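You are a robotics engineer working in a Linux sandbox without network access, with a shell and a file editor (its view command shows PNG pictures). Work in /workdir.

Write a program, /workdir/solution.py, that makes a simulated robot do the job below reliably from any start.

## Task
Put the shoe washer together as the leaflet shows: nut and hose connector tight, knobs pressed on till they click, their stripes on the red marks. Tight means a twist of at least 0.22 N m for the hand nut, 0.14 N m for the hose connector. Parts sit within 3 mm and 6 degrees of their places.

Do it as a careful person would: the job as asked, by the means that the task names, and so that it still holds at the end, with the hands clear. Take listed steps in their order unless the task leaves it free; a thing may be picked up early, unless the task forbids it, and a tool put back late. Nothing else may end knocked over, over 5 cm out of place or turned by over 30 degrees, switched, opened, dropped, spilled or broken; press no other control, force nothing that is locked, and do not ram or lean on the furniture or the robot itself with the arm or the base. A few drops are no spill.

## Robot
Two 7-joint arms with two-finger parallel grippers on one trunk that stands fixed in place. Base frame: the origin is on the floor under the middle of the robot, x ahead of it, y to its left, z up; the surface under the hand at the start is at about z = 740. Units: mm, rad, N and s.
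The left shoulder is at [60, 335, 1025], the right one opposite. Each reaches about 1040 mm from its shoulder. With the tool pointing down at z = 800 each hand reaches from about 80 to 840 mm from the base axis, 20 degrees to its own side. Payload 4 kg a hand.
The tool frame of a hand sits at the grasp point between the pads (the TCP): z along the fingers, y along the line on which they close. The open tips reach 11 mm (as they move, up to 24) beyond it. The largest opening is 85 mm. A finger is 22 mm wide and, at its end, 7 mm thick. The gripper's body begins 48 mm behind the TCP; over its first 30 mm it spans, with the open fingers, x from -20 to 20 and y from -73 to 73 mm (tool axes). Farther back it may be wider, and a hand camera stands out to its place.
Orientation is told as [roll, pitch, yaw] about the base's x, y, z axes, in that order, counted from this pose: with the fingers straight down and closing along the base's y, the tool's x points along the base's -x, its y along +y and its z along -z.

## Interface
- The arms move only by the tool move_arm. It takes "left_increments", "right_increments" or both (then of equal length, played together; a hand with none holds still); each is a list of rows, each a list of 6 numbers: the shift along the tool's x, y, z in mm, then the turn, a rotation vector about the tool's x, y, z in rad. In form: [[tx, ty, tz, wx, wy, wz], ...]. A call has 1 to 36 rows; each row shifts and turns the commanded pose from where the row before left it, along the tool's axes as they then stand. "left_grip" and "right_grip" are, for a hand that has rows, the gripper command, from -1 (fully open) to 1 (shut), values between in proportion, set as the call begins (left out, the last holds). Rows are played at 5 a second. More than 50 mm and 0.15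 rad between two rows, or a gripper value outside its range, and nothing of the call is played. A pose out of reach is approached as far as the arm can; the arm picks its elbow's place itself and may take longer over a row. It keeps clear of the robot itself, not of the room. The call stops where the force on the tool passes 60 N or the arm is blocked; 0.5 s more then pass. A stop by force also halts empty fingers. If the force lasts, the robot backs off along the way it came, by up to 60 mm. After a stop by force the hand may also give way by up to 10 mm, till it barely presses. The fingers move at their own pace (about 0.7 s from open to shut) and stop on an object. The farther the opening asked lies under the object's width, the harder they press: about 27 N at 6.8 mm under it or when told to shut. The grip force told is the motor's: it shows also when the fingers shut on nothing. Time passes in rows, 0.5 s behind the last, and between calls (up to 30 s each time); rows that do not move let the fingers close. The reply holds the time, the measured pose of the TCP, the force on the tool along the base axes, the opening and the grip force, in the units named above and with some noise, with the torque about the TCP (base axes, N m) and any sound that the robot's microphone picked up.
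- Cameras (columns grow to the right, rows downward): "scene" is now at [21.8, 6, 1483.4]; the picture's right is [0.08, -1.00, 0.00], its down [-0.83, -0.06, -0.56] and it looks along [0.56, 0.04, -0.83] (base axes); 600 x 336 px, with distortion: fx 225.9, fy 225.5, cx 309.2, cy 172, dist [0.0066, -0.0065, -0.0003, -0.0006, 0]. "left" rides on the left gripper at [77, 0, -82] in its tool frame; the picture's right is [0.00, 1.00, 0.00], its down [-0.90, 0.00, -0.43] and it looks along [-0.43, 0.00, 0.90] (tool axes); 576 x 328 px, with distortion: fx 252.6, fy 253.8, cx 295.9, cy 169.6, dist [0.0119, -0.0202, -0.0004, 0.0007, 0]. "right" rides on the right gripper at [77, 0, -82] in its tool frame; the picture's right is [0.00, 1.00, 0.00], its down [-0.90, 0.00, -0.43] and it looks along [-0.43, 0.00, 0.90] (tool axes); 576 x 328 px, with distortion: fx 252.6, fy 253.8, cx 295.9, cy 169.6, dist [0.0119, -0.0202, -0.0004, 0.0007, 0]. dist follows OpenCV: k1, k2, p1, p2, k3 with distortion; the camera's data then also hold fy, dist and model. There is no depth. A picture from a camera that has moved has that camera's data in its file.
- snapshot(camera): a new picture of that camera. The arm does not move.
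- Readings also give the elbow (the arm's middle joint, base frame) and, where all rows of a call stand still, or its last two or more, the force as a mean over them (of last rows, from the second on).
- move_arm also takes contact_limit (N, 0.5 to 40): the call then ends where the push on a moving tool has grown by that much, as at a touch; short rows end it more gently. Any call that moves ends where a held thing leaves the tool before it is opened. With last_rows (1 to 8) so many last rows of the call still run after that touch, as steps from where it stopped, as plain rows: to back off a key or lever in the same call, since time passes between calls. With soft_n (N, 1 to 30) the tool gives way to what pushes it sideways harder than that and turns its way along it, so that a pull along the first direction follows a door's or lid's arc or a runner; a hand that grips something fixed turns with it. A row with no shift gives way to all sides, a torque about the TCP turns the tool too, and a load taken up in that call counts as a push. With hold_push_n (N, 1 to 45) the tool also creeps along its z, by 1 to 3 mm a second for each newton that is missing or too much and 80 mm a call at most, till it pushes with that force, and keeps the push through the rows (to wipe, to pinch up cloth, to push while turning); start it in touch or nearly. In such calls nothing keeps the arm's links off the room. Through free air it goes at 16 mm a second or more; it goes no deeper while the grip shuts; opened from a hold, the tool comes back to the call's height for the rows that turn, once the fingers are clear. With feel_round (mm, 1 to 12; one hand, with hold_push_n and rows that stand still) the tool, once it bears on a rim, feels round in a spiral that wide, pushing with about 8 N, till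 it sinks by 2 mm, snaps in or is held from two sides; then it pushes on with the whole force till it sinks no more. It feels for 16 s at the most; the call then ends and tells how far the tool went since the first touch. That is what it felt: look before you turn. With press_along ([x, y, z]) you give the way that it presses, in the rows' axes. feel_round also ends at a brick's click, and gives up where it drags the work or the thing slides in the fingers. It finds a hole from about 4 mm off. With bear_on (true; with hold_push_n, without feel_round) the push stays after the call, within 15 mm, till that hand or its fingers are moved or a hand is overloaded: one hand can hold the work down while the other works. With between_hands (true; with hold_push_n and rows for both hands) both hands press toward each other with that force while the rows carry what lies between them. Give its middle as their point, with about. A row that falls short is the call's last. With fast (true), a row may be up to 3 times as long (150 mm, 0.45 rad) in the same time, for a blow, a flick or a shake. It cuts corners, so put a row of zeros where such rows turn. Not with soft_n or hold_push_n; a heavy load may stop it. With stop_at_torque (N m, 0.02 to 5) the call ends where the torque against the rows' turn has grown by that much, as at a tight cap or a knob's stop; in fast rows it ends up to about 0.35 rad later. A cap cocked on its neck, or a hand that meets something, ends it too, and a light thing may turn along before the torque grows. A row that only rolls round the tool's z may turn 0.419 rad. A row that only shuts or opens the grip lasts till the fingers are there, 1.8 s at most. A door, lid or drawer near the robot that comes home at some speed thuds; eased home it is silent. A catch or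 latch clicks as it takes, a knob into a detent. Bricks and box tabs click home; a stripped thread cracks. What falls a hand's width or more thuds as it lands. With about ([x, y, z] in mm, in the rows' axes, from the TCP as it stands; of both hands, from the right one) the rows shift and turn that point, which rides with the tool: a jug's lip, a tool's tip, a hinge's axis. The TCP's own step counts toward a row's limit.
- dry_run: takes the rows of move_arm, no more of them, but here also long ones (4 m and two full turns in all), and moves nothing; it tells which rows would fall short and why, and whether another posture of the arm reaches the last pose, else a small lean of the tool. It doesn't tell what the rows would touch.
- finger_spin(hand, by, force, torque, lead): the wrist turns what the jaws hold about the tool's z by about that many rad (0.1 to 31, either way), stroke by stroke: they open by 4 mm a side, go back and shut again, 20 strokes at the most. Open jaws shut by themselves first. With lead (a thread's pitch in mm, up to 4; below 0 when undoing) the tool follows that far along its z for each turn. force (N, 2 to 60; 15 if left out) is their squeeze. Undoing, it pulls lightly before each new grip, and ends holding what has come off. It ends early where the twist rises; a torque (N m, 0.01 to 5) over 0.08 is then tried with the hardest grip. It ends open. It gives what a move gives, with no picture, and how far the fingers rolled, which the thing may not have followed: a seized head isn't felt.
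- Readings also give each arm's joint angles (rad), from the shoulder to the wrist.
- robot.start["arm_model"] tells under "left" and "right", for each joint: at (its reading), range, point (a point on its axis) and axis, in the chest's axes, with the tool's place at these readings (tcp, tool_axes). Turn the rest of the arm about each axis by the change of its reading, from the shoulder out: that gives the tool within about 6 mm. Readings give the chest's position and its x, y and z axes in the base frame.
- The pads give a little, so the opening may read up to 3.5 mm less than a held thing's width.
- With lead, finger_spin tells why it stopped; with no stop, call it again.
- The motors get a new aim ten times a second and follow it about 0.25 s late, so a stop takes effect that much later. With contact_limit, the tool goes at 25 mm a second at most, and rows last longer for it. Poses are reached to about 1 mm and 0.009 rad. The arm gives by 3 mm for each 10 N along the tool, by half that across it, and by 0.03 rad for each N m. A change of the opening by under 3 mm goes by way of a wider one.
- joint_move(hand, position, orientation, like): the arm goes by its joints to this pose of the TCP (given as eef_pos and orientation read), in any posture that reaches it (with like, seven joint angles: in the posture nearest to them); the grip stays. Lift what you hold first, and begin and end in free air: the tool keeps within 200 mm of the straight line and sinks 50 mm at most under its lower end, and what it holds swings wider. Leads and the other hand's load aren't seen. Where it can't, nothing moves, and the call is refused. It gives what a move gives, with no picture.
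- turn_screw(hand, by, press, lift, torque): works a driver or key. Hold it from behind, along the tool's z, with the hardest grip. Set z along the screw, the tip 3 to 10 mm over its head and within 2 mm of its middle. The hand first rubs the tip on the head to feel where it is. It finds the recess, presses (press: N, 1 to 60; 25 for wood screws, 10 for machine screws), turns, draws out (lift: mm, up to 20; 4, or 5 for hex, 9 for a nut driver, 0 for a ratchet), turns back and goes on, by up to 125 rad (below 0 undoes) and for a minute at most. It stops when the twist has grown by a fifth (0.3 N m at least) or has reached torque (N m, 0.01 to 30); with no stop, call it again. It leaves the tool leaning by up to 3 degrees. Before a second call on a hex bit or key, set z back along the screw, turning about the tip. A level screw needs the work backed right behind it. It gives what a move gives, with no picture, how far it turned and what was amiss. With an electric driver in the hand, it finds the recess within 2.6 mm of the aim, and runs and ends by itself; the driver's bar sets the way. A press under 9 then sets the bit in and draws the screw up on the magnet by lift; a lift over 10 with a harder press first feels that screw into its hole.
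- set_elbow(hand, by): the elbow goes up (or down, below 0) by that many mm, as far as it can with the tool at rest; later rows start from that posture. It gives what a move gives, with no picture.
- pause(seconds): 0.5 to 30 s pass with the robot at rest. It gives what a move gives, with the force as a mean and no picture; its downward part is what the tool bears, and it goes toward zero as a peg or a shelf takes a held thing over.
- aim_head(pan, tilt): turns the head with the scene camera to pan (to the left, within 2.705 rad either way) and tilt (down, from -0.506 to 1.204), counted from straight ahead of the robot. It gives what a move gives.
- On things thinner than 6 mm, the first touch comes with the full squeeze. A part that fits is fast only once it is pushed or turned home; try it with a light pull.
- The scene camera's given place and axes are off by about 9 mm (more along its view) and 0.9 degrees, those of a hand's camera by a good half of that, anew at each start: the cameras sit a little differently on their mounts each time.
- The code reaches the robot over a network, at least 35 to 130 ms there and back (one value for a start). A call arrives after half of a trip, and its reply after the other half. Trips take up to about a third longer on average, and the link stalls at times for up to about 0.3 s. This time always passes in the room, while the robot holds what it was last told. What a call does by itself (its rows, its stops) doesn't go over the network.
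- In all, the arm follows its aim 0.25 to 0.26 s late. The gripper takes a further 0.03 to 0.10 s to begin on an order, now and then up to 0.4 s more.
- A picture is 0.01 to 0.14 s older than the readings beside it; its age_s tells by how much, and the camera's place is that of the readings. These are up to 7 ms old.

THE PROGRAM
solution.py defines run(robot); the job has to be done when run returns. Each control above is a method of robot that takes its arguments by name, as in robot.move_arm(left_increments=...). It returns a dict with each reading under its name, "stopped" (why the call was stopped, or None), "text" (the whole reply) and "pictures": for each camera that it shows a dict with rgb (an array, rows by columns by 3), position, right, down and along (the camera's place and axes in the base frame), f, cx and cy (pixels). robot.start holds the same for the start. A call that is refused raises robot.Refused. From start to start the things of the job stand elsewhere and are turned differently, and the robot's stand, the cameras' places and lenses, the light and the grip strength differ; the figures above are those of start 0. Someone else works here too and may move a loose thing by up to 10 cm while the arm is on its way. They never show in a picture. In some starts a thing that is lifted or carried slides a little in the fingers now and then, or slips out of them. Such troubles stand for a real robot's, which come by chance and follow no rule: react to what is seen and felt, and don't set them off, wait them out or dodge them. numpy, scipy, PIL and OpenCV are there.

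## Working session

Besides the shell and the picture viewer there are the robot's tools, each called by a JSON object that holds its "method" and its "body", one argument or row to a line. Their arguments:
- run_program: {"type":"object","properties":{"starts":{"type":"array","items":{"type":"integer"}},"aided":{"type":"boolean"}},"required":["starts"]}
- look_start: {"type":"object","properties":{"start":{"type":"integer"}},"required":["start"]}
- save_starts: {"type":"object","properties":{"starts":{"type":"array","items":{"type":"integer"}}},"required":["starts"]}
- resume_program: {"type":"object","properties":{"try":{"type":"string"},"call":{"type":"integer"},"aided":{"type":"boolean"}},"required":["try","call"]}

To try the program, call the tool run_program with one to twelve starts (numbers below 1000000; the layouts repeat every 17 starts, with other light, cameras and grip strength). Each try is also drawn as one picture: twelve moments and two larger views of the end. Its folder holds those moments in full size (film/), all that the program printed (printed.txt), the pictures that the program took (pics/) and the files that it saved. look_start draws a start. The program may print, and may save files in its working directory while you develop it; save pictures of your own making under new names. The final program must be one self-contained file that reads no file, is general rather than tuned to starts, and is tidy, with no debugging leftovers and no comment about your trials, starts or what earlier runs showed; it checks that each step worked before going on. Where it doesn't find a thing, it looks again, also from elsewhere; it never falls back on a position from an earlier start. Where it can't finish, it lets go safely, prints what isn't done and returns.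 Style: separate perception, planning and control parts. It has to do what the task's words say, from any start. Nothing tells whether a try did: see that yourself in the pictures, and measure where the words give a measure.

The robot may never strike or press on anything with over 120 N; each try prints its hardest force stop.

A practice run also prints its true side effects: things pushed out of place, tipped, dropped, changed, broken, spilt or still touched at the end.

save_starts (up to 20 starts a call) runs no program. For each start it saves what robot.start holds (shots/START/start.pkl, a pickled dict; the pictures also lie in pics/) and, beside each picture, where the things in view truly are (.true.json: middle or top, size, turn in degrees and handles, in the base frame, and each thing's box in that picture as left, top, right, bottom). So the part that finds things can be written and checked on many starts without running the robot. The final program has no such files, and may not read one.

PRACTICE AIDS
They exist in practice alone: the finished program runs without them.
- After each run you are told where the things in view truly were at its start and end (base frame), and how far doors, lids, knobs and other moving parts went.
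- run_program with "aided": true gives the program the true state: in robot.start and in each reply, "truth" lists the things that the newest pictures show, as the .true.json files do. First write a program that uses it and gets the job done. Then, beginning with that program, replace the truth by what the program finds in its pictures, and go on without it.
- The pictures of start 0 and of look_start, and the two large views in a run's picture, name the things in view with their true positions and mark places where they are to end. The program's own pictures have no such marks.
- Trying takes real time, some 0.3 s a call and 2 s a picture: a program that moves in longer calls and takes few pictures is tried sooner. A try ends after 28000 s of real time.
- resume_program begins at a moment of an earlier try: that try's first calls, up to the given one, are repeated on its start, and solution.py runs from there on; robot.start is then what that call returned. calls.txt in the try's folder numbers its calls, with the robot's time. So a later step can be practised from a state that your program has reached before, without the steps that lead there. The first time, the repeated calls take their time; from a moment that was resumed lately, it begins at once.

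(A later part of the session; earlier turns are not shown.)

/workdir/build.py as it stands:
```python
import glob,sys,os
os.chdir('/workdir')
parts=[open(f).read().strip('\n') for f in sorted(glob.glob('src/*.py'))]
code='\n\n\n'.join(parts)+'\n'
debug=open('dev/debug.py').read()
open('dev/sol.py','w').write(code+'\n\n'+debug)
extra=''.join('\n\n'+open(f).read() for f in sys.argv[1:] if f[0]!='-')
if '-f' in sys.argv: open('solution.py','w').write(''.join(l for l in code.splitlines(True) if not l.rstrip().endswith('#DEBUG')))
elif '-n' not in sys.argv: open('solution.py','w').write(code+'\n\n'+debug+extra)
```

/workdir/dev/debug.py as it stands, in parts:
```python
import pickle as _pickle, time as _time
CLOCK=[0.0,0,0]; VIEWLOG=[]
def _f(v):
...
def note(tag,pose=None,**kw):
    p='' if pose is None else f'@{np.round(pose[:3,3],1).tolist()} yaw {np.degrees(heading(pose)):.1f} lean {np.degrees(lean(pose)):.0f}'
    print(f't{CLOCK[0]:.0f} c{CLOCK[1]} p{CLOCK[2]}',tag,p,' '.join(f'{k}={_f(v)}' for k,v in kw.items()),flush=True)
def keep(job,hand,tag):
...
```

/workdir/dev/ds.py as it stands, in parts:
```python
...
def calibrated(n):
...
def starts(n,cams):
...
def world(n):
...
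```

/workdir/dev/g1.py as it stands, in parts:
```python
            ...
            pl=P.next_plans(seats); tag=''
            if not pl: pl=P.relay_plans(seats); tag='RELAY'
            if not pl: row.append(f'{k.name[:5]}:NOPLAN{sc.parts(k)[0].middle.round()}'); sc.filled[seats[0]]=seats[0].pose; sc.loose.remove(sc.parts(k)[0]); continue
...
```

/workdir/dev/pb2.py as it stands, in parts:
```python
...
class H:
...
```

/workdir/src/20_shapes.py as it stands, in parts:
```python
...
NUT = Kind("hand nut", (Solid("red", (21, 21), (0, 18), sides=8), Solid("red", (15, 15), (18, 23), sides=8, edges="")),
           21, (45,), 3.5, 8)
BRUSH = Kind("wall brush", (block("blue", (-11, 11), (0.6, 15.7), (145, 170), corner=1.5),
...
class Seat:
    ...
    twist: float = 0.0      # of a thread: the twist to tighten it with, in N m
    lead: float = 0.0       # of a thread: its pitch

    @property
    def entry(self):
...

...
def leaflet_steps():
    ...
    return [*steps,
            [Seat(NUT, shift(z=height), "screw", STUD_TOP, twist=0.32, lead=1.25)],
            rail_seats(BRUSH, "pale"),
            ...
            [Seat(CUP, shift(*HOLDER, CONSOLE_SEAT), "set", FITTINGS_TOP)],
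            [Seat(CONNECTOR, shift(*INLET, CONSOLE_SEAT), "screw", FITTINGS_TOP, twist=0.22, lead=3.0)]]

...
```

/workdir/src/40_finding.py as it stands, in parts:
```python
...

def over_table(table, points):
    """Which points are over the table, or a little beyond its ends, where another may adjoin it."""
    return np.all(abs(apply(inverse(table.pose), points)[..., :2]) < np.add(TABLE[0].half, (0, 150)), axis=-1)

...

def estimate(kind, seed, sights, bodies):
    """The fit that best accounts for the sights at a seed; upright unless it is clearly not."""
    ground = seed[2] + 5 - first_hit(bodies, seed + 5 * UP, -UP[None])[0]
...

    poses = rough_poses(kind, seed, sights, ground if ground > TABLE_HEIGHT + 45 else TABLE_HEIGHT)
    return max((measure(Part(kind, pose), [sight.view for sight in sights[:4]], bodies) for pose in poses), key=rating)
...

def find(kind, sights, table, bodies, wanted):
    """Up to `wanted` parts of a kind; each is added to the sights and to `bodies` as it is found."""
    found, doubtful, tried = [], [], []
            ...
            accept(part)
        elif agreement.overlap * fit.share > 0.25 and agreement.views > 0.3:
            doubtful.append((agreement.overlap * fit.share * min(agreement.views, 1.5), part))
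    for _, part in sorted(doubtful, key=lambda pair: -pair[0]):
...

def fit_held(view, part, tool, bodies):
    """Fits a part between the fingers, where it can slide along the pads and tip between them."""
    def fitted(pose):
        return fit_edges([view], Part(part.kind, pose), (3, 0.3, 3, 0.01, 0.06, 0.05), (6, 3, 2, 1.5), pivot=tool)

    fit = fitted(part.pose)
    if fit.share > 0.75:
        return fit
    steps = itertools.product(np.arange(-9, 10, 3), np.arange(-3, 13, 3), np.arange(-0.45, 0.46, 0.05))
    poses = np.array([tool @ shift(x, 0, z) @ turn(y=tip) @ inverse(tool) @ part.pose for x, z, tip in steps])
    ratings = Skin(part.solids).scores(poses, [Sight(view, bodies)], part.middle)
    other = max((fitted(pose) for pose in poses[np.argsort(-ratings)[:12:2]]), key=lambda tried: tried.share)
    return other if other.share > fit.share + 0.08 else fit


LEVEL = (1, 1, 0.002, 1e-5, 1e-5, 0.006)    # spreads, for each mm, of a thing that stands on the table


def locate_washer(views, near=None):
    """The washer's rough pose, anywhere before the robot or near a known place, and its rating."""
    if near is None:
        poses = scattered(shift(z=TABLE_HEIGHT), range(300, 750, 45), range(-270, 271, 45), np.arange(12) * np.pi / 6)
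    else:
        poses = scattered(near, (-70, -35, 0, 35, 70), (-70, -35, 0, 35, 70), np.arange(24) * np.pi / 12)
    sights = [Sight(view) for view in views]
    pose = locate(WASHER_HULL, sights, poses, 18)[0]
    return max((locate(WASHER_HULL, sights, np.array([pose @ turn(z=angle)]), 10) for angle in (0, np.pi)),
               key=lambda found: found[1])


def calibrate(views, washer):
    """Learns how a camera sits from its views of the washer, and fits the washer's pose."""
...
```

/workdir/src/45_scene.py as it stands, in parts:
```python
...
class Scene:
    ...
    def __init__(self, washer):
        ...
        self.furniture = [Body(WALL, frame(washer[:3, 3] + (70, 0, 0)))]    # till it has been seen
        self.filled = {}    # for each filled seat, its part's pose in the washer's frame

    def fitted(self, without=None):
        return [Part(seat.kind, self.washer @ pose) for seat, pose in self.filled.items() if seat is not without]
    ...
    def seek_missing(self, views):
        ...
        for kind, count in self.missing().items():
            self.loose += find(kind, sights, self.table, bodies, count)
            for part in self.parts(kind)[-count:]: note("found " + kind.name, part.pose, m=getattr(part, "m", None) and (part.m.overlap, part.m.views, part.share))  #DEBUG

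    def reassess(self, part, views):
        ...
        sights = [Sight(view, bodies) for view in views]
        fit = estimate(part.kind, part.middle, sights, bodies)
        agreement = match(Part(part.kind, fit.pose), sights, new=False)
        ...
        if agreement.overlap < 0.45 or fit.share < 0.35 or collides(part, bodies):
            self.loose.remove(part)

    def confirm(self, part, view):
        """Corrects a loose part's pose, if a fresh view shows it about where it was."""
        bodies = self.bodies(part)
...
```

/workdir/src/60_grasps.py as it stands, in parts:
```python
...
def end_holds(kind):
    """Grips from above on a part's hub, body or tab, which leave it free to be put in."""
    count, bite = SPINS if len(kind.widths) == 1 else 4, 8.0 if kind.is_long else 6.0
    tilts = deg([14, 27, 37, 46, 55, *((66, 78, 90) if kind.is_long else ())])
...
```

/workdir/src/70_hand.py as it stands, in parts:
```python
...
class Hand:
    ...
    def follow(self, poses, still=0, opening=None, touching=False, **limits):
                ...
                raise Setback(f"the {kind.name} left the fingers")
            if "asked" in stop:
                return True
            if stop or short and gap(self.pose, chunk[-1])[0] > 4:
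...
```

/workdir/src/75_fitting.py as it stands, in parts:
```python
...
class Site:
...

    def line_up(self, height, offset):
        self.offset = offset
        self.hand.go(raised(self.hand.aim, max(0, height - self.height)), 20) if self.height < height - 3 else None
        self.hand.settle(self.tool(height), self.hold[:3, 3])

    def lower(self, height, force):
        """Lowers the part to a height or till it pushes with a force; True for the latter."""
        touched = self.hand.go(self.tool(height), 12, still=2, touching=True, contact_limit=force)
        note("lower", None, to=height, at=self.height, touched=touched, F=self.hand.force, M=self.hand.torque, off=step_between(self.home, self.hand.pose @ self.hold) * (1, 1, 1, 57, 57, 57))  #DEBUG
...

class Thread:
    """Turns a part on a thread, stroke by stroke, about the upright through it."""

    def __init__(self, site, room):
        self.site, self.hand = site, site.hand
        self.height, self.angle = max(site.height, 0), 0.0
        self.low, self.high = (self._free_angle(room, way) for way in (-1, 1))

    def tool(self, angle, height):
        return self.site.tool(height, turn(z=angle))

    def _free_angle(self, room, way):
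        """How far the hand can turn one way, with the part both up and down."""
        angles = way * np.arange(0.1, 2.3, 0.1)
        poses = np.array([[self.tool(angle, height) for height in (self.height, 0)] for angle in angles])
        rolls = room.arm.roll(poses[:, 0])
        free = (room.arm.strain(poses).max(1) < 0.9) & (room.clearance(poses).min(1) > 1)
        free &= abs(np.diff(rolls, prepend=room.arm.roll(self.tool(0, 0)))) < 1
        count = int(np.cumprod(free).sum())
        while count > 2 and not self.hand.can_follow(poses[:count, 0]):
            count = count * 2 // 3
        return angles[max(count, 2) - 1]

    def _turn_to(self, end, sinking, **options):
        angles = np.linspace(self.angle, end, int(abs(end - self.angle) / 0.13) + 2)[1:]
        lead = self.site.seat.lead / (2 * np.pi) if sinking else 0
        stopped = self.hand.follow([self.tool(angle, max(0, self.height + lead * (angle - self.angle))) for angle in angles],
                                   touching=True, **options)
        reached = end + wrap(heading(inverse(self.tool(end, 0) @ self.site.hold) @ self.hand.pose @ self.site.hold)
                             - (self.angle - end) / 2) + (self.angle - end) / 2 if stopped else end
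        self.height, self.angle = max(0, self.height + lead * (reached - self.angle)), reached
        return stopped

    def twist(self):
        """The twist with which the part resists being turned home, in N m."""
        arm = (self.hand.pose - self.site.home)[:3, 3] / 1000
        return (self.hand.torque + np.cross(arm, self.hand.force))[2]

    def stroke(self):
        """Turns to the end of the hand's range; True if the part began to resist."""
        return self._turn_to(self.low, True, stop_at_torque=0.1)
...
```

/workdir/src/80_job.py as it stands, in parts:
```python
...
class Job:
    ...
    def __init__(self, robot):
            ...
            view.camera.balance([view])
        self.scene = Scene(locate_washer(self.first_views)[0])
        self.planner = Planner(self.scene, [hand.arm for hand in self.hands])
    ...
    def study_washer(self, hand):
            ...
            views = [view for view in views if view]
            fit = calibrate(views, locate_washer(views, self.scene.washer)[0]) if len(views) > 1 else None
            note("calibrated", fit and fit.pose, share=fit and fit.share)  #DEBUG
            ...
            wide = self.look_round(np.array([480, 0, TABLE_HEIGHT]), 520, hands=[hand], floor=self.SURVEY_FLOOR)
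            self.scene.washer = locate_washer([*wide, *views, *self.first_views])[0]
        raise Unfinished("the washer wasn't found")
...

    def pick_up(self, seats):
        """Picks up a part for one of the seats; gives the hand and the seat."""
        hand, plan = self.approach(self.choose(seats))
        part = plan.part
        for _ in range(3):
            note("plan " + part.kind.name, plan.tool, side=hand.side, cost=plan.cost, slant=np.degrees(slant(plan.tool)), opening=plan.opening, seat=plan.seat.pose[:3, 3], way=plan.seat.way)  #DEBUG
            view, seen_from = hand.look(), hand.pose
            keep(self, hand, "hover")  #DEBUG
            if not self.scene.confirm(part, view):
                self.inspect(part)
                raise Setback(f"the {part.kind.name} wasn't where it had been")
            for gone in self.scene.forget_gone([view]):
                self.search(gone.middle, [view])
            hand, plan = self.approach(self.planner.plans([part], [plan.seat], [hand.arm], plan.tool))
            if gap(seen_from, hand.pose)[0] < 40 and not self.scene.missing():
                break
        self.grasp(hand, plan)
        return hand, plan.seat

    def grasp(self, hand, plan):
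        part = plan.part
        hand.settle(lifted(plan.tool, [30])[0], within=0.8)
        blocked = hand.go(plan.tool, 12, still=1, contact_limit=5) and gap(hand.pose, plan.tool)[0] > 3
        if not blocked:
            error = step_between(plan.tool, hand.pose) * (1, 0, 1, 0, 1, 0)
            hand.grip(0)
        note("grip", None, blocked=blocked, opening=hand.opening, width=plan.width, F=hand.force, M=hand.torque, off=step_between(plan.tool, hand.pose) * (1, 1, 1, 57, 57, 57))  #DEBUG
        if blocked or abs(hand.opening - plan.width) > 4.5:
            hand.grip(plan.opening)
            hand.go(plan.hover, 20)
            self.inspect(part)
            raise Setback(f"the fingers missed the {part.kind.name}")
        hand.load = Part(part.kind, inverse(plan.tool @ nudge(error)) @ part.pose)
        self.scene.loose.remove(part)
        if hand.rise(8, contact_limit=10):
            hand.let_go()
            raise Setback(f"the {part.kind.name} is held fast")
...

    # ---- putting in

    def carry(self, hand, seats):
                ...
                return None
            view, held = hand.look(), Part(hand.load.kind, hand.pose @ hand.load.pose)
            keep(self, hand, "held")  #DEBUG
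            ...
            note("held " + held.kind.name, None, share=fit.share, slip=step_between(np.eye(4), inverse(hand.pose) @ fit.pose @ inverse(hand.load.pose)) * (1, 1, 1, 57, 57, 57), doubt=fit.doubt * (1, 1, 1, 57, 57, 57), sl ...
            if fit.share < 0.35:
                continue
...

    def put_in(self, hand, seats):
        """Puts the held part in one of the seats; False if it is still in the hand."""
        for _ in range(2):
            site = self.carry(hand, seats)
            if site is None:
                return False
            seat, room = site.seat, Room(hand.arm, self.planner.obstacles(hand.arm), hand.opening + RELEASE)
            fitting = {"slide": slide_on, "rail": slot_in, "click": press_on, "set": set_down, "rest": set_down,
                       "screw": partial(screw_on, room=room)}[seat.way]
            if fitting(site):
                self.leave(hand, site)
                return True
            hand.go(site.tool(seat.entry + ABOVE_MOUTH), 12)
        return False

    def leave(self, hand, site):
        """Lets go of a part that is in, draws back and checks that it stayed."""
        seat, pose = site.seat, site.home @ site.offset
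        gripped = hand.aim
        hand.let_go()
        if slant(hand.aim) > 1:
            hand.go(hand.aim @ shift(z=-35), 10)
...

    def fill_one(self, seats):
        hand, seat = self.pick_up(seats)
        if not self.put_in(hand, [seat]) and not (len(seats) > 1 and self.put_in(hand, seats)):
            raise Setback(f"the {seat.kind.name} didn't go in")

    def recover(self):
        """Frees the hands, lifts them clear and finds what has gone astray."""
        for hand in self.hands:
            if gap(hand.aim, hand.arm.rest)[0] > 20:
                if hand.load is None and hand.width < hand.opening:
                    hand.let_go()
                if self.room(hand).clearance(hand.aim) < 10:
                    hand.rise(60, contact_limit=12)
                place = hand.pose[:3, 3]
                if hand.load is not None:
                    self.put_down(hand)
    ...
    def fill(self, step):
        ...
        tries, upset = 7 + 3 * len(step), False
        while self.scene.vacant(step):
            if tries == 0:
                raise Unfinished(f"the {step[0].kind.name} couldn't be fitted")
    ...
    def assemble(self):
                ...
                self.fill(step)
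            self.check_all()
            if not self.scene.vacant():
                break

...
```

View /workdir/v/a.png

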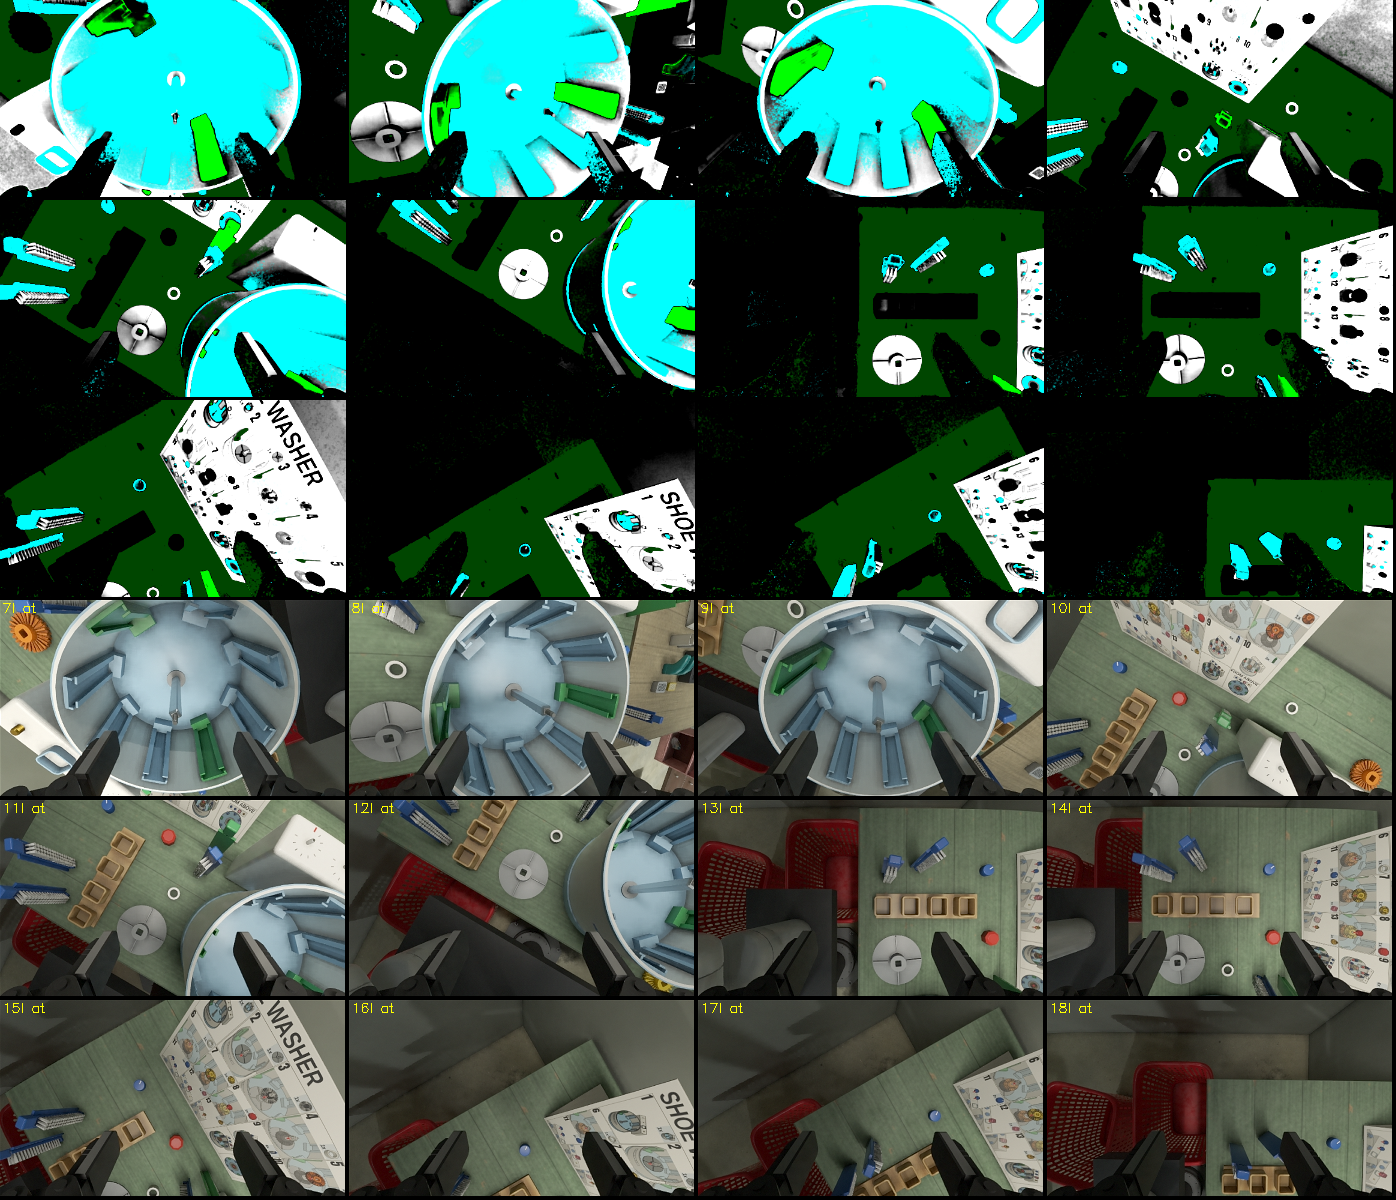

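```bash
cd /workdir; python3 - <<'EOF'
import collections
rows=[l.split() for l in open('runs/013_start0/calls.txt')]
t=0; acc=collections.Counter(); n=collections.Counter()
for r in rows:
    acc[r[3]]+=float(r[1])-t; t=float(r[1]); n[r[3]]+=1
print(acc,n)
p='src/40_finding.py'; s=open(p).read()
a=s.index('def locate_washer'); b=s.index('def calibrate')
s=s[:a]+'''def facing(views, washer):
    """The washer's pose or the one turned half round: whichever has the console's white top where the views show it."""
    top = np.array(list(itertools.product(range(165, 220, 10), range(-120, 121, 10), [CONSOLE_TOP])))

    def whiteness(pose):
        points = apply(pose, top)
        white = np.concatenate([sample(view.evidence("white"), view.project(points)[None])[0][view.sees(points)] for view in views])
        return np.sum(white - 0.6) / (len(white) + len(top))

    return max((washer, washer @ turn(z=np.pi)), key=whiteness)


def locate_washer(views):
    """The washer's rough pose, from views of the whole of it."""
    poses = scattered(shift(z=TABLE_HEIGHT), range(300, 750, 45), range(-270, 271, 45), np.arange(12) * np.pi / 6)
    return facing(views, locate(WASHER_HULL, [Sight(view) for view in views], poses, 18)[0])


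def locate_rails(views, near):
    """The washer's rough pose near a known place, from views into its tub."""
    poses = scattered(near, range(-75, 76, 25), range(-75, 76, 25), np.arange(18) * np.pi / 18)
    rails = tuple(solid for solid in WASHER_HULL if solid.colour == "green")
    return facing(views, locate(rails, [Sight(view) for view in views], poses, 12)[0])


'''+s[b:]
open(p,'w').write(s)
p='src/45_scene.py'; s=open(p).read()
s=s.replace('''        sights = [Sight(view) for view in views]
        poses = np.array([self.washer, self.washer @ turn(z=np.pi)])
        self.washer = poses[Skin(WASHER_HULL).scores(poses, sights, self.washer[:3, 3]).argmax()]
''','''        self.washer = facing([*views, *tub_views], self.washer)
''')
open(p,'w').write(s)
p='src/80_job.py'; s=open(p).read()
s=s.replace('Scene(locate_washer(self.first_views)[0])','Scene(locate_washer(self.first_views))')
s=s.replace('calibrate(views, locate_washer(views, self.scene.washer)[0])','calibrate(views, locate_rails(views, self.scene.washer))')
s=s.replace('locate_washer([*wide, *views, *self.first_views])[0]','locate_washer([*wide, *self.first_views])')
open(p,'w').write(s)
EOF
python3 build.py -n; cd dev; cat > t3.py <<'EOF'
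from jl import *
import sys
def err(A,B): s=step_between(B,A); return f'({s[0]:.0f},{s[1]:.0f},{np.degrees(s[5]):.0f})'
L=Log(13); W0=L.log[28]['washer']
if sys.argv[1]=='a':
  for ps_ in ([1,2,3],[4,5,6],[7,8,9],[19,20,21]):
    cam=Camera(np.eye(4),*L.log[ps_[0]-1]['camera'][1:]); vs=[L.view(p,cam) for p in ps_]; t=time.time()
    R=locate_rails(vs,L.log[ps_[0]-1]['washer']); t1=time.time(); f=calibrate(vs,R); print(err(R,W0),err(f.pose,W0),round(f.share,2),round(t1-t,1),round(time.time()-t1,1))
for n in (range(0,8) if sys.argv[1]=='a' else range(8,17)):
    vs,cams,W=calibrated(n); allv=vs; row=[err(facing(vs,W),W)]
    cams={s:Camera() for s in SIDES}; sv=starts(n,cams)
    for v in sv: v.camera.balance([v])
    A=locate_washer(sv); row.append(err(A,W))
    for s in SIDES:
        tv=[v for v in vs if v.side==s][:3]
        for v in tv: v.camera=cams[s]; v.rated.clear()
        R=locate_rails(tv,A); f=calibrate(tv,R); row+=[s[0],err(R,W),err(f.pose,W),f'{f.share:.2f}']
    print(n,*row,[v.tag for v in tv],flush=True)
EOF
export OMP_NUM_THREADS=1 OPENBLAS_NUM_THREADS=1; python3 t3.py a > o1.txt 2>&1 & python3 t3.py b > o2.txt 2>&1; wait; cat o1.txt o2.txt
```

```text
Counter({'move_arm': 1353.2999999999997, 'dry_run': 187.00000000000162, 'snapshot': 26.799999999998715}) Counter({'move_arm': 401, 'dry_run': 262, 'snapshot': 222})
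(2,-3,-0) (-0,0,0) 0.97 0.3 0.4
(4,5,0) (-0,-0,0) 0.98 0.2 0.4
(1,2,-1) (-0,-0,0) 0.98 0.2 0.4
(-1,-3,0) (0,0,0) 0.94 0.2 0.4
0 (0,0,0) (-2,3,-3) l (95,73,132) (95,73,132) 0.00 r (-0,28,47) (-0,28,47) 0.00 ['survey', 'survey', 'survey']
1 (0,0,0) (-8,5,2) l (19,-44,162) (19,-44,162) 0.00 r (-9,30,32) (-9,30,32) 0.00 ['survey', 'survey', 'survey']
2 (0,0,0) (-7,-3,0) l (18,23,140) (18,23,140) 0.00 r (-7,-3,140) (-7,-3,140) 0.00 ['survey', 'survey', 'survey']
3 (0,0,0) (-2,-11,6) l (20,17,116) (20,17,116) 0.00 r (-7,39,136) (-7,39,136) 0.00 ['survey', 'survey', 'survey']
4 (0,0,0) (0,-1,0) l (26,-25,60) (26,-25,60) 0.00 r (0,24,120) (0,24,120) 0.00 ['survey', 'survey', 'survey']
5 (0,0,0) (3,-1,-1) l (28,-1,-1) (28,-1,-1) 0.00 r (4,24,119) (4,24,119) 0.00 ['survey', 'survey', 'survey']
6 (0,0,0) (-4,-1,-2) l (21,-2,38) (21,-2,38) 0.00 r (47,22,138) (47,22,138) 0.00 ['survey', 'survey', 'survey']
7 (0,0,0) (1,4,1) l (26,4,91) (26,4,91) 0.00 r (0,79,111) (0,79,111) 0.00 ['survey', 'survey', 'survey']
8 (0,0,0) (1,-19,7) l (-16,-96,167) (-16,-96,167) 0.00 r (23,9,107) (23,9,107) 0.00 ['survey', 'survey', 'survey']
9 (0,0,0) (3,-7,1) l (28,-7,161) (28,-7,161) 0.00 r (28,73,52) (28,73,52) 0.00 ['survey', 'survey', 'survey']
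10 (0,0,0) (-4,-2,1) l (20,24,71) (20,24,71) 0.00 r (-5,48,41) (-5,48,41) 0.00 ['survey', 'survey', 'survey']
11 (0,0,0) (-3,-0,4) l (-73,-80,64) (-73,-80,64) 0.00 r (-73,-80,4) (-73,-80,4) 0.00 ['survey', 'survey', 'survey']
12 (0,0,0) (18,-4,17) l (42,3,87) (42,3,87) 0.00 r (51,58,117) (51,58,117) 0.00 ['survey', 'survey', 'survey']
13 (0,0,0) (3,5,-1) l (28,29,99) (28,29,99) 0.00 r (1,-45,89) (1,-45,89) 0.00 ['survey', 'survey', 'survey']
14 (0,0,0) (2,8,-1) l (26,-17,69) (26,-17,69) 0.00 r (2,33,-1) (2,33,-1) 0.00 ['survey', 'survey', 'survey']
15 (0,0,0) (-5,3,-1) l (-80,-21,99) (-80,-21,99) 0.00 r (-81,-71,-1) (-81,-71,-1) 0.00 ['survey', 'survey', 'survey']
16 (0,0,0) (-5,5,1) l (19,30,61) (19,30,61) 0.00 r (20,5,151) (20,5,151) 0.00 ['survey', 'survey', 'survey']
```

```bash
cd /workdir/dev; sed -i "s/tv=\[v for v in vs if v.side==s\]\[:3\]/tv=[v for v in vs if v.side==s and v.tag!='survey']/" t3.py; export OMP_NUM_THREADS=1 OPENBLAS_NUM_THREADS=1; python3 t3.py a > o1.txt 2>&1 & python3 t3.py b > o2.txt 2>&1; wait; cat o1.txt o2.txt
```

```text
(2,-3,-0) (-0,0,0) 0.97 0.3 0.4
(4,5,0) (-0,-0,0) 0.98 0.2 0.4
(1,2,-1) (-0,-0,0) 0.98 0.2 0.4
(-1,-3,0) (0,0,0) 0.94 0.2 0.4
0 (0,0,0) (-2,3,-3) l (2,8,-1) (-0,0,-0) 0.99 r (-2,4,0) (0,-0,0) 0.98 ['tub', 'tub', 'tub']
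1 (0,0,0) (-8,5,2) l (-2,-3,-1) (0,-0,-0) 0.98 r (1,-0,2) (-0,0,1) 0.98 ['tub', 'tub', 'tub']
2 (0,0,0) (-7,-3,0) l (-0,6,0) (0,0,0) 0.99 r (-1,6,-0) (-0,0,0) 0.99 ['tub', 'tub', 'tub']
3 (0,0,0) (-2,-11,6) l (3,0,0) (-0,-0,-0) 0.98 r (-3,16,-1) (0,0,0) 0.98 ['tub', 'tub', 'tub']
4 (0,0,0) (0,-1,0) l (-0,5,0) (-0,0,0) 0.97 r (0,1,0) (0,0,0) 0.98 ['tub', 'tub', 'tub']
5 (0,0,0) (3,-1,-1) l (0,4,1) (-0,-0,-0) 0.99 r (-0,5,-0) (-0,0,-0) 0.98 ['tub', 'tub', 'tub']
6 (0,0,0) (-4,-1,-2) l (1,6,-0) (-0,0,-0) 0.99 r (-1,1,-0) (-0,-0,0) 0.98 ['tub', 'tub', 'tub']
7 (0,0,0) (1,4,1) l (-3,1,-0) (-0,0,-0) 0.98 r (-0,1,1) (-0,0,0) 0.98 ['tub', 'tub', 'tub']
8 (0,0,0) (1,-19,7) l (-0,2,-1) (-0,-0,-1) 0.97 r (-2,2,-1) (0,0,0) 0.97 ['tub', 'tub', 'tub']
9 (0,0,0) (3,-7,1) l (2,4,-0) (0,-0,1) 0.99 r (-2,-10,-0) (-0,0,0) 1.00 ['tub', 'tub', 'tub']
10 (0,0,0) (-4,-2,1) l (0,1,-0) (-0,0,-0) 0.97 r (1,5,0) (0,0,0) 0.98 ['tub', 'tub', 'tub']
11 (0,0,0) (-3,-0,4) l (-3,-2,1) (0,0,-0) 0.98 r (-2,9,0) (0,0,-0) 0.98 ['tub', 'tub', 'tub']
12 (0,0,0) (18,-4,17) l (-1,1,1) (-0,-0,0) 0.98 r (-1,-2,2) (0,-0,0) 0.98 ['tub', 'tub', 'tub']
13 (0,0,0) (3,5,-1) l (2,9,1) (-0,-0,-0) 0.97 r (-3,-4,-0) (0,0,1) 0.97 ['tub', 'tub', 'tub']
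14 (0,0,0) (2,8,-1) l (-0,-0,-0) (-0,-0,-0) 0.99 r (-1,2,-0) (0,0,0) 0.98 ['tub', 'tub', 'tub']
15 (0,0,0) (-5,3,-1) l (3,4,-1) (0,0,0) 0.99 r (1,-1,0) (-0,0,0) 0.99 ['tub', 'tub', 'tub']
16 (0,0,0) (-5,5,1) l (5,2,1) (-0,0,0) 0.98 r (0,3,0) (-0,-0,0) 0.98 ['tub', 'tub', 'tub']
```

```bash
cd /workdir/dev; cat > t4.py <<'EOF'
from jl import *
L=Log(13); ims=[]
for p in (43,46,49,56,62,65):
    ims.append(overlay(L.view(p),[L.load(p)],(196,150,396,328),2.3,1.6))
grid(ims,3)
EOF
python3 t4.py
```

```text
(no output)
```

View /workdir/v/a.png

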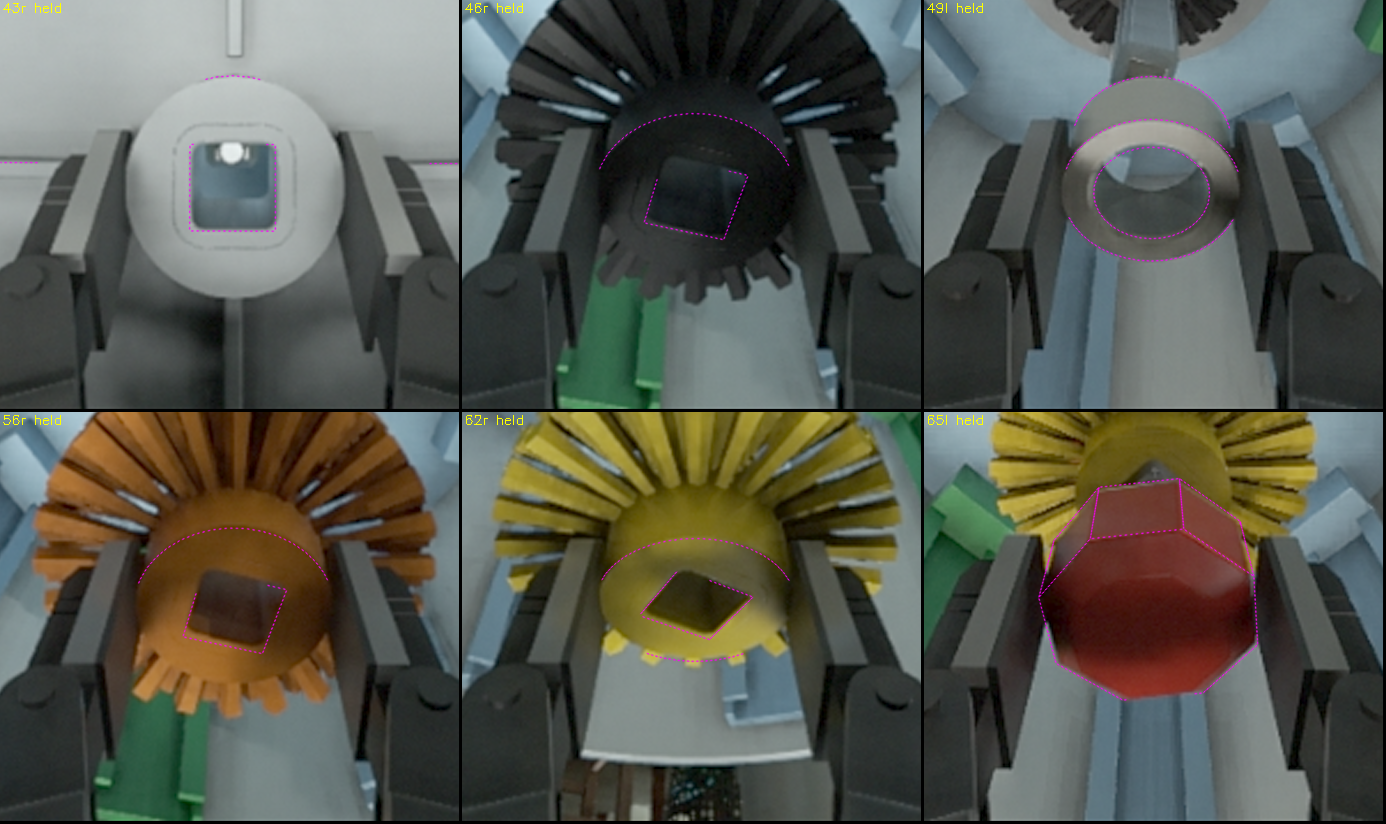

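```bash
cd /workdir; python3 - <<'EOF'
def sub(p,a,b,cnt=1):
    s=open(p).read(); assert a in s,(p,a); open(p,'w').write(s.replace(a,b,cnt))
def between(p,a,b,new):
    s=open(p).read(); i=s.index(a); j=s.index(b,i) if b else len(s); open(p,'w').write(s[:i]+new+s[j:])
open('dev/ed.py','w').write('''def sub(p,a,b,cnt=1):
    p='/workdir/src/'+p; s=open(p).read(); assert a in s,(p,a); open(p,'w').write(s.replace(a,b,cnt))
def between(p,a,b,new):
    p='/workdir/src/'+p; s=open(p).read(); i=s.index(a); j=s.index(b,i) if b else len(s); open(p,'w').write(s[:i]+new+s[j:])
''')
EOF
cd dev; python3 - <<'EOF'
from ed import *
between('40_finding.py','def fit_held','LEVEL = (','''def fit_held(view, part, tool, bodies):
    """Fits a part between the fingers.  It may have slid or tipped, but only a clearly better fit counts for that."""
    closing = tool[:3, 1]
    up = unit(UP - closing * closing[2])
    pivot = frame(tool[:3, 3], np.c_[np.cross(closing, up), closing, up])

    def slid(pose, across):
        return fit_edges([view], Part(part.kind, pose), (across, 0.3, 3, 0.01, 0.06, 0.05), (6, 3, 2, 1.5), pivot=pivot)

    def clearly_better(fit, other):
        return other if other.share > max(fit.share + 0.08, 0.6) else fit

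    fit = fit_edges([view], part, (0.05, 0.3, 0.5, 0.005, 0.01, 0.03), (2, 1.5), pivot=pivot)
    for across in (0.05, 3):
        fit = clearly_better(fit, slid(part.pose, across))
    if fit.share > 0.75:
        return fit
    steps = itertools.product(np.arange(-9, 10, 3), np.arange(-12, 4, 3), np.arange(-0.45, 0.46, 0.05))
    poses = np.array([pivot @ shift(x, 0, z) @ turn(y=tip) @ inverse(pivot) @ part.pose for x, z, tip in steps])
    ratings = Skin(part.solids).scores(poses, [Sight(view, bodies)], part.middle)
    return clearly_better(fit, max((slid(pose, 3) for pose in poses[np.argsort(-ratings)[:12:2]]), key=lambda tried: tried.share))


''')
sub('40_finding.py','''def over_table(table, points):
    """Which points are over the table, or a little beyond its ends, where another may adjoin it."""
    return np.all(abs(apply(inverse(table.pose), points)[..., :2]) < np.add(TABLE[0].half, (0, 150)), axis=-1)''',
'''def over_table(table, points, beyond=150):
    """Which points are over the table, or a little beyond its ends, where another may adjoin it."""
    return np.all(abs(apply(inverse(table.pose), points)[..., :2]) < np.add(TABLE[0].half, (0, beyond)), axis=-1)''')
sub('40_finding.py','''def estimate(kind, seed, sights, bodies):
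    """The fit that best accounts for the sights at a seed; upright unless it is clearly not."""''','''def estimate(kind, seed, sights, bodies, guesses=()):
    """The fit that best accounts for the sights at a seed; upright unless it is clearly not."""''')
sub('40_finding.py','''    poses = rough_poses(kind, seed, sights, ground if ground > TABLE_HEIGHT + 45 else TABLE_HEIGHT)''',
'''    poses = [*guesses, *rough_poses(kind, seed, sights, ground if ground > TABLE_HEIGHT + 45 else TABLE_HEIGHT)]''')
sub('40_finding.py','''def find(kind, sights, table, bodies, wanted):
    """Up to `wanted` parts of a kind; each is added to the sights and to `bodies` as it is found."""''','''def find(kind, sights, table, bodies, wanted, blanks):
    """Up to `wanted` parts of a kind; each is added to the sights and to `bodies` as it is found.

    At `blanks` a close look has shown none, so only a sure find counts there.
    """''')
sub('40_finding.py','''        elif agreement.overlap * fit.share > 0.25 and agreement.views > 0.3:
            doubtful.append((agreement.overlap * fit.share * min(agreement.views, 1.5), part))''','''        elif all(norm(part.middle - blank) > 30 for blank in blanks):
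            likeness = agreement.overlap * fit.share
            if likeness > (0.25 if over_table(table, part.middle, 0) else 0.4) and agreement.views > 0.3:
                doubtful.append((likeness * min(agreement.views, 1.5), part))''')
sub('45_scene.py','''        self.filled = {}    # for each filled seat, its part's pose in the washer's frame
''','''        self.filled = {}    # for each filled seat, its part's pose in the washer's frame
        self.blanks = {kind: [] for kind in SEARCH_ORDER}   # where a part was believed to be, but wasn't
''')
sub('45_scene.py','''            self.loose += find(kind, sights, self.table, bodies, count)
            for part in self.parts(kind)[-count:]: note(''','''            before = len(self.loose)  #DEBUG
            self.loose += find(kind, sights, self.table, bodies, count, self.blanks[kind])
            for part in self.loose[before:]: note(''')
sub('45_scene.py','''fit = estimate(part.kind, part.middle, sights, bodies)''','''place, fit = part.middle, estimate(part.kind, part.middle, sights, bodies, [part.pose])''')
sub('45_scene.py','''            self.loose.remove(part)

    def confirm''','''            self.loose.remove(part)
            self.blanks[part.kind].append(place)

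    def confirm''')
# seats
sub('20_shapes.py','''    lead: float = 0.0       # of a thread: its pitch
''','''    lead: float = 0.0       # of a thread: its pitch
    travel: float = 0.0     # of a thread: how far above the seat it takes hold
''')
sub('20_shapes.py','twist=0.32, lead=1.25)','twist=0.32, lead=1.25, travel=7.5)')
sub('20_shapes.py','twist=0.22, lead=3.0)','twist=0.22, lead=3.0, travel=10.0)')
sub('20_shapes.py','21, (45,), 3.5, 8)','21, (42,), 3.5, 8)')
sub('60_grasps.py','count, bite = SPINS if len(kind.widths) == 1 else 4, 8.0 if kind.is_long else 6.0',
 'count = 4 if len(kind.widths) > 1 else kind.symmetry if kind is NUT else SPINS\n    bite = 8.0 if kind.is_long else 6.0')
# hand
sub('70_hand.py','''            if "asked" in stop:
                return True''','''            if "asked" in stop or "left the tool" in stop:
                return True''')
between('75_fitting.py','    def line_up','    def lower','''    def line_up(self, height, offset):
        """Holds the part at a height over the seat; from lower down it is first drawn straight up."""
        self.offset = offset
        if self.height < height - 3:
            self.hand.go(raised(self.hand.aim, height - self.height), 20)
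        self.hand.settle(self.tool(height), self.hold[:3, 3])

''')
between('75_fitting.py','class Thread',None,'''class Thread:
    """Turns a part on a thread, stroke by stroke, about the upright through it."""

    def __init__(self, site, room):
        self.site, self.hand = site, site.hand
        self.height, self.angle = max(site.height, 0), 0.0
        self.low, self.high = (self._free_angle(room, way) for way in (-1, 1))

    def tool(self, angle, height):
        return self.site.tool(height, self.site.offset @ turn(z=angle))

    def _free_angle(self, room, way):
        """How far the hand can turn one way, with the part both up and down."""
        angles = way * np.arange(0.1, 2.5, 0.1)
        poses = np.array([[self.tool(angle, height) for height in (self.height, 0)] for angle in angles])
        rolls = room.arm.roll(poses[:, 0])
        free = (room.arm.strain(poses).max(1) < 0.9) & (room.clearance(poses).min(1) > 1)
        free &= abs(np.diff(rolls, prepend=room.arm.roll(self.tool(0, 0)))) < 1
        count = int(np.cumprod(free).sum())
        while count > 4 and not self.hand.can_follow(poses[:count, 0]):
            count = count * 2 // 3
        return angles[max(count, 4) - 1]

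    def _turn_to(self, end, pace, lead, **options):
        """Turns by `pace` a row and sinks by `lead` a turn; True if a limit stopped it."""
        def height(angle):
            return max(0, self.height + lead * (angle - self.angle) / (2 * np.pi))

        angles = np.linspace(self.angle, end, int(abs(end - self.angle) / pace) + 2)[1:]
        stopped = self.hand.follow([self.tool(angle, height(angle)) for angle in angles], touching=True, **options)
        if stopped:
            middle = (self.angle + end) / 2
            end = middle + heading(self.hand.pose @ inverse(self.tool(middle, 0)))
        self.height, self.angle = height(end), end
        return stopped

    def twist(self):
        """The twist with which the part resists being turned home, in N m."""
        arm = (self.hand.pose - self.site.home)[:3, 3] / 1000
        return (self.hand.torque + np.cross(arm, self.hand.force))[2]

    def stroke(self):
        """Turns to the end of the hand's range; True if the part began to resist."""
        return self._turn_to(self.low, 0.14, self.site.seat.lead, stop_at_torque=0.1)

    def regrip(self):
        """Lets go, turns back by whole sides of the part, and grips again."""
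        side = 2 * np.pi / (self.site.seat.kind.symmetry or 60)
        self.hand.grip(round(self.site.width) + RELEASE)
        self._turn_to(self.angle + max((self.high - self.angle) // side, 1) * side, 0.3, 0, still=1, fast=True)
        self.hand.grip(0)

    def tighten(self):
        """Turns on by small steps; True once the twist that is wanted holds."""
        seat = self.site.seat
        while self.angle > self.low - 0.05:
            self._turn_to(self.angle - (0.12 if self.twist() < 0.5 * seat.twist else 0.05), 0.14, seat.lead, still=1)
            twists = [self.twist()]
            while len(twists) < 4 and np.mean(twists) > seat.twist - 0.02:
                self.hand.follow([], still=1, touching=True)
                twists.append(self.twist())
            note("tighten", None, angle=self.angle, height=self.height, twists=twists, F=self.hand.force)  #DEBUG
            if len(twists) == 4 and np.mean(twists) >= seat.twist:
                return True
            if max(twists) < 0.06:
                break
        return False


def screw_home(site, room):
    """Turns a part that is on its thread till it is tight; True if it got so."""
    hand = site.hand
    thread, hand.load = Thread(site, room), None
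    left = 2 * np.pi * (2 + 1.5 * site.seat.travel / site.seat.lead)
    note("thread", None, low=thread.low, high=thread.high, height=thread.height)  #DEBUG
    while left > 0 and hand.opening > site.width - 6:
        start = thread.angle
        resisted = thread.stroke()
        note("stroke", None, resisted=resisted, angle=thread.angle, height=thread.height, z=site.height, F=hand.force, M=hand.torque, w=hand.opening)  #DEBUG
        if resisted and thread.tighten():
            return True
        left -= max(start - thread.angle, 0.5)
        if thread.angle < thread.low + 0.3:
            thread.regrip()
    return False


def set_on_thread(site):
    """Lowers a part over its stud till it bears on the thread."""
    for offset in NUDGES:
        site.line_up(site.seat.entry + 3, offset)
        if site.lower(0, 3) and site.height < site.seat.travel + 1.5:
            site.hand.go(site.tool(site.height), touching=True)
            return True
    return False
''')
between('80_job.py','    def pick_up','    # ---- putting in','''    def pick_up(self, seats):
        """Grips a part for one of the seats; gives the hand and the seat."""
        hand, plan = self.approach(self.choose(seats))
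        part = plan.part
        for _ in range(3):
            note("plan " + part.kind.name, plan.tool, side=hand.side, cost=plan.cost, slant=np.degrees(slant(plan.tool)), opening=plan.opening, seat=plan.seat.pose[:3, 3], way=plan.seat.way)  #DEBUG
            view, seen_from = hand.look(), hand.pose
            keep(self, hand, "hover")  #DEBUG
            if not self.scene.confirm(part, view):
                self.inspect(part)
                raise Setback(f"the {part.kind.name} wasn't where it had been")
            for gone in self.scene.forget_gone([view]):
                self.search(gone.middle, [view])
            hand, plan = self.approach(self.planner.plans([part], [plan.seat], [hand.arm], plan.tool))
            if gap(seen_from, hand.pose)[0] < 40 and not self.scene.missing():
                break
        self.grasp(hand, plan)
        return hand, plan.seat

    def grasp(self, hand, plan):
        part = plan.part
        hand.settle(lifted(plan.tool, [30])[0], within=0.8)
        blocked = hand.go(plan.tool, 12, still=1, contact_limit=5) and gap(hand.pose, plan.tool)[0] > 3
        if not blocked:
            error = step_between(plan.tool, hand.pose) * (1, 0, 1, 0, 1, 0)
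            hand.grip(0)
        note("grip", None, blocked=blocked, opening=hand.opening, width=plan.width, F=hand.force, M=hand.torque, off=step_between(plan.tool, hand.pose) * (1, 1, 1, 57, 57, 57))  #DEBUG
        if blocked or abs(hand.opening - plan.width) > 4.5:
            hand.grip(plan.opening)
            hand.go(plan.hover, 20)
            self.inspect(part)
            raise Setback(f"the fingers missed the {part.kind.name}")
        hand.load = Part(part.kind, inverse(plan.tool @ nudge(error)) @ part.pose)
        self.scene.loose.remove(part)

''')
between('80_job.py','            if fit.share < 0.35:','            hand.load.pose','')
between('80_job.py','    def put_in','    def leave','''    def put_in(self, hand, seats):
        """Puts the held part in one of the seats; False if it is still in the hand."""
        for _ in range(2):
            site = self.carry(hand, seats)
            if site is None:
                return False
            if FITTINGS[site.seat.way](site):
                self.finish(hand, site)
                return True
            hand.go(site.tool(site.seat.entry + ABOVE_MOUTH), 12)
        return False

    def finish(self, hand, site):
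        """Tightens a part that is on a thread, and leaves the part in its seat."""
        room = Room(hand.arm, self.planner.obstacles(hand.arm), hand.opening + RELEASE)
        if site.seat.way == "screw" and not screw_home(site, room):
            self.scene.loose.append(Part(site.seat.kind, raised(site.home, site.seat.travel / 2)))
            raise Setback(f"the {site.seat.kind.name} didn't draw tight")
        self.leave(hand, site)

''')
between('80_job.py','    def fill_one','    def recover','''    def fill_one(self, seats):
        hand, seat = self.pick_up(seats)
        gripped, goal = hand.aim, inverse(self.scene.washer) @ hand.pose @ hand.load.pose
        if hand.rise(8, contact_limit=10):
            hand.go(gripped, touching=True)
            if seat.way == "screw" and norm((goal - seat.pose)[:2, 3]) < 4:
                self.finish(hand, Site(hand, self.scene.washer, Placing(0, seat, turned(seat.pose, heading(goal)), 0)))
                return
            hand.let_go()
            raise Setback(f"the {seat.kind.name} is held fast")
        hand.rise(62)
        if not self.put_in(hand, [seat]) and not (len(seats) > 1 and self.put_in(hand, seats)):
            raise Setback(f"the {seat.kind.name} didn't go in")

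''')
open('/workdir/src/75_fitting.py','a').write('''

FITTINGS = {"slide": slide_on, "screw": set_on_thread, "rail": slot_in, "click": press_on, "set": set_down, "rest": set_down}
''')
sub('80_job.py','''        while self.scene.vacant(step):
            if tries == 0:''','''        tries = 3 + 2 * len(step)  #DEBUG
        while self.scene.vacant(step):
            if tries == 0: note("SKIP STEP"); self.recover(); self.scene.filled.update({seat: seat.pose for seat in self.scene.vacant(step)}); SKIPPED.append(step); return  #DEBUG
            if tries == 0:''')
sub('80_job.py','''            self.check_all()
''','''            self.check_all()
            if SKIPPED: return  #DEBUG
''')
s=open('debug.py').read()
s=s.replace("CLOCK=[0.0,0,0]; VIEWLOG=[]","CLOCK=[0.0,0,0]; VIEWLOG=[]; SKIPPED=[]; _T0=_time.time()")
s=s.replace("print(f't{CLOCK[0]:.0f} c{CLOCK[1]} p{CLOCK[2]}'","print(f't{CLOCK[0]:.0f} r{_time.time()-_T0:.0f} c{CLOCK[1]} p{CLOCK[2]}'")
open('debug.py','w').write(s)
EOF
cd ..; python3 build.py -n; cd dev; python3 - <<'EOF'
s=open('g1.py').read()
s=s.replace("            if not pl: pl=P.relay_plans(seats); tag='RELAY'","            if not pl and sum('RELAY' in r for r in row[-3:])<3: t0=time.time(); pl=P.relay_plans(seats); tag=f'RELAY{time.time()-t0:.0f}s'")
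open('g1.py','w').write(s)
EOF
export OMP_NUM_THREADS=1 OPENBLAS_NUM_THREADS=1; timeout 250 python3 g1.py 11,12,13 > o1.txt 2>&1 & timeout 250 python3 g1.py 14,15,16,8 > o2.txt 2>&1; wait; cat o1.txt o2.txt
```

```text
11 11 wall RELAY1s:l2.8/7>90w22z120@[437. -83.] wall RELAY1s:l3.1/21>76w32z124@[656. 422.] wall RELAY1s:l0.0/0>0w16z177@[444. 398.] wall RELAY1s:l0.0/0>0w16z177@[565. 428.] wall :NOPLAN[572. 430. 825.] soap :NOPLAN[891. -49. 758.]
12 8 wash :r2.6/27>27d27 wall RELAY0s:r2.3/14>76w22z94@[721. -66.] wall RELAY0s:r3.2/6>90w22z90@[721. -64.]
13 8 wash :r2.4/27>27d27
14 10 wash :r2.5/27>27d27 wall RELAY1s:l2.3/14>76w22z94@[523. 564.] wall RELAY1s:r2.9/21>76w32z94@[ 705. -312.] wall RELAY0s:r3.1/21>76w32z94@[ 705. -312.] wall RELAY1s:r0.6/14>14w23z179@[ 489. -260.]
15 8 lint :r2.5/46>46
16 7 knob:r2.6/27>27
8 10 wash :l2.4/27>27d27 wall RELAY1s:r2.9/21>76w32z124@[ 411. -148.] wall RELAY0s:r3.3/22>76w32z124@[ 411. -148.]
```

```bash
cd /workdir/dev; cat > t5.py <<'EOF'
from ds import *
import sys
n=int(sys.argv[1]); vs,W,table,F,parts=world(n); st=pickle.load(open(f'/workdir/shots/{n}/start.pkl','rb'))
print(ps(W),ps(table.pose)); 
im,T=mosaic(vs,W,res=1.3)
for p in parts: 
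    c=p.corners(); h=cv2.convexHull(np.array([T(q) for q in c])); cv2.polylines(im,[h],True,(255,0,255),1); print(p.kind.name,ps(p.pose))
cv2.imwrite('/workdir/v/a.png',im)
a=Arm('right',st); print(a.upper,a.fore,a.hand,a.shoulder)
EOF
python3 t5.py 11
```

```text
[553.79, 162.71, 740.01] yaw 0.73 lean 0.0 [691.93, 249.88, 740.0] yaw -0.15 lean 0.0
wall brush [748.99, -195.21, 740.0] yaw 73.09 lean 0.2
wall brush [467.4, -159.72, 740.0] yaw -168.90 lean 0.5
wall brush [574.55, -200.75, 740.0] yaw 69.98 lean 0.0
wall brush [494.87, 612.06, 753.42] yaw 148.56 lean 90.0
wall brush [627.27, 455.41, 740.0] yaw 58.15 lean 0.0
wall brush [459.37, 720.28, 759.24] yaw 13.03 lean 91.5
lint filter [431.93, -317.5, 740.0] yaw 178.07 lean 0.0
lint filter [764.2, 514.85, 740.0] yaw 0.63 lean 0.0
black brush ring [541.58, -67.63, 740.0] yaw 10.49 lean 0.0
orange brush ring [679.6, -77.02, 740.0] yaw 91.69 lean 0.0
yellow brush ring [422.63, -74.98, 740.0] yaw 174.01 lean 0.0
wash disc [500.63, 420.1, 740.0] yaw 2.76 lean 0.0
hand nut [583.89, 657.95, 740.0] yaw 112.19 lean 0.0
soap cup [891.29, -49.31, 740.0] yaw -17.79 lean 0.0
hose connector [358.52, 84.84, 740.0] yaw 10.83 lean 0.0
knob [386.39, -182.25, 740.0] yaw -149.81 lean 0.0
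knob [748.14, 628.9, 740.0] yaw 116.97 lean 0.0
spacer [776.05, 437.68, 740.0] yaw 158.54 lean 0.0
spacer [692.85, 404.8, 740.0] yaw -169.30 lean 0.0
420.70988816522964 314.46548300250697 309.50008077543373 [  63.43 -334.01 1024.9 ]
```

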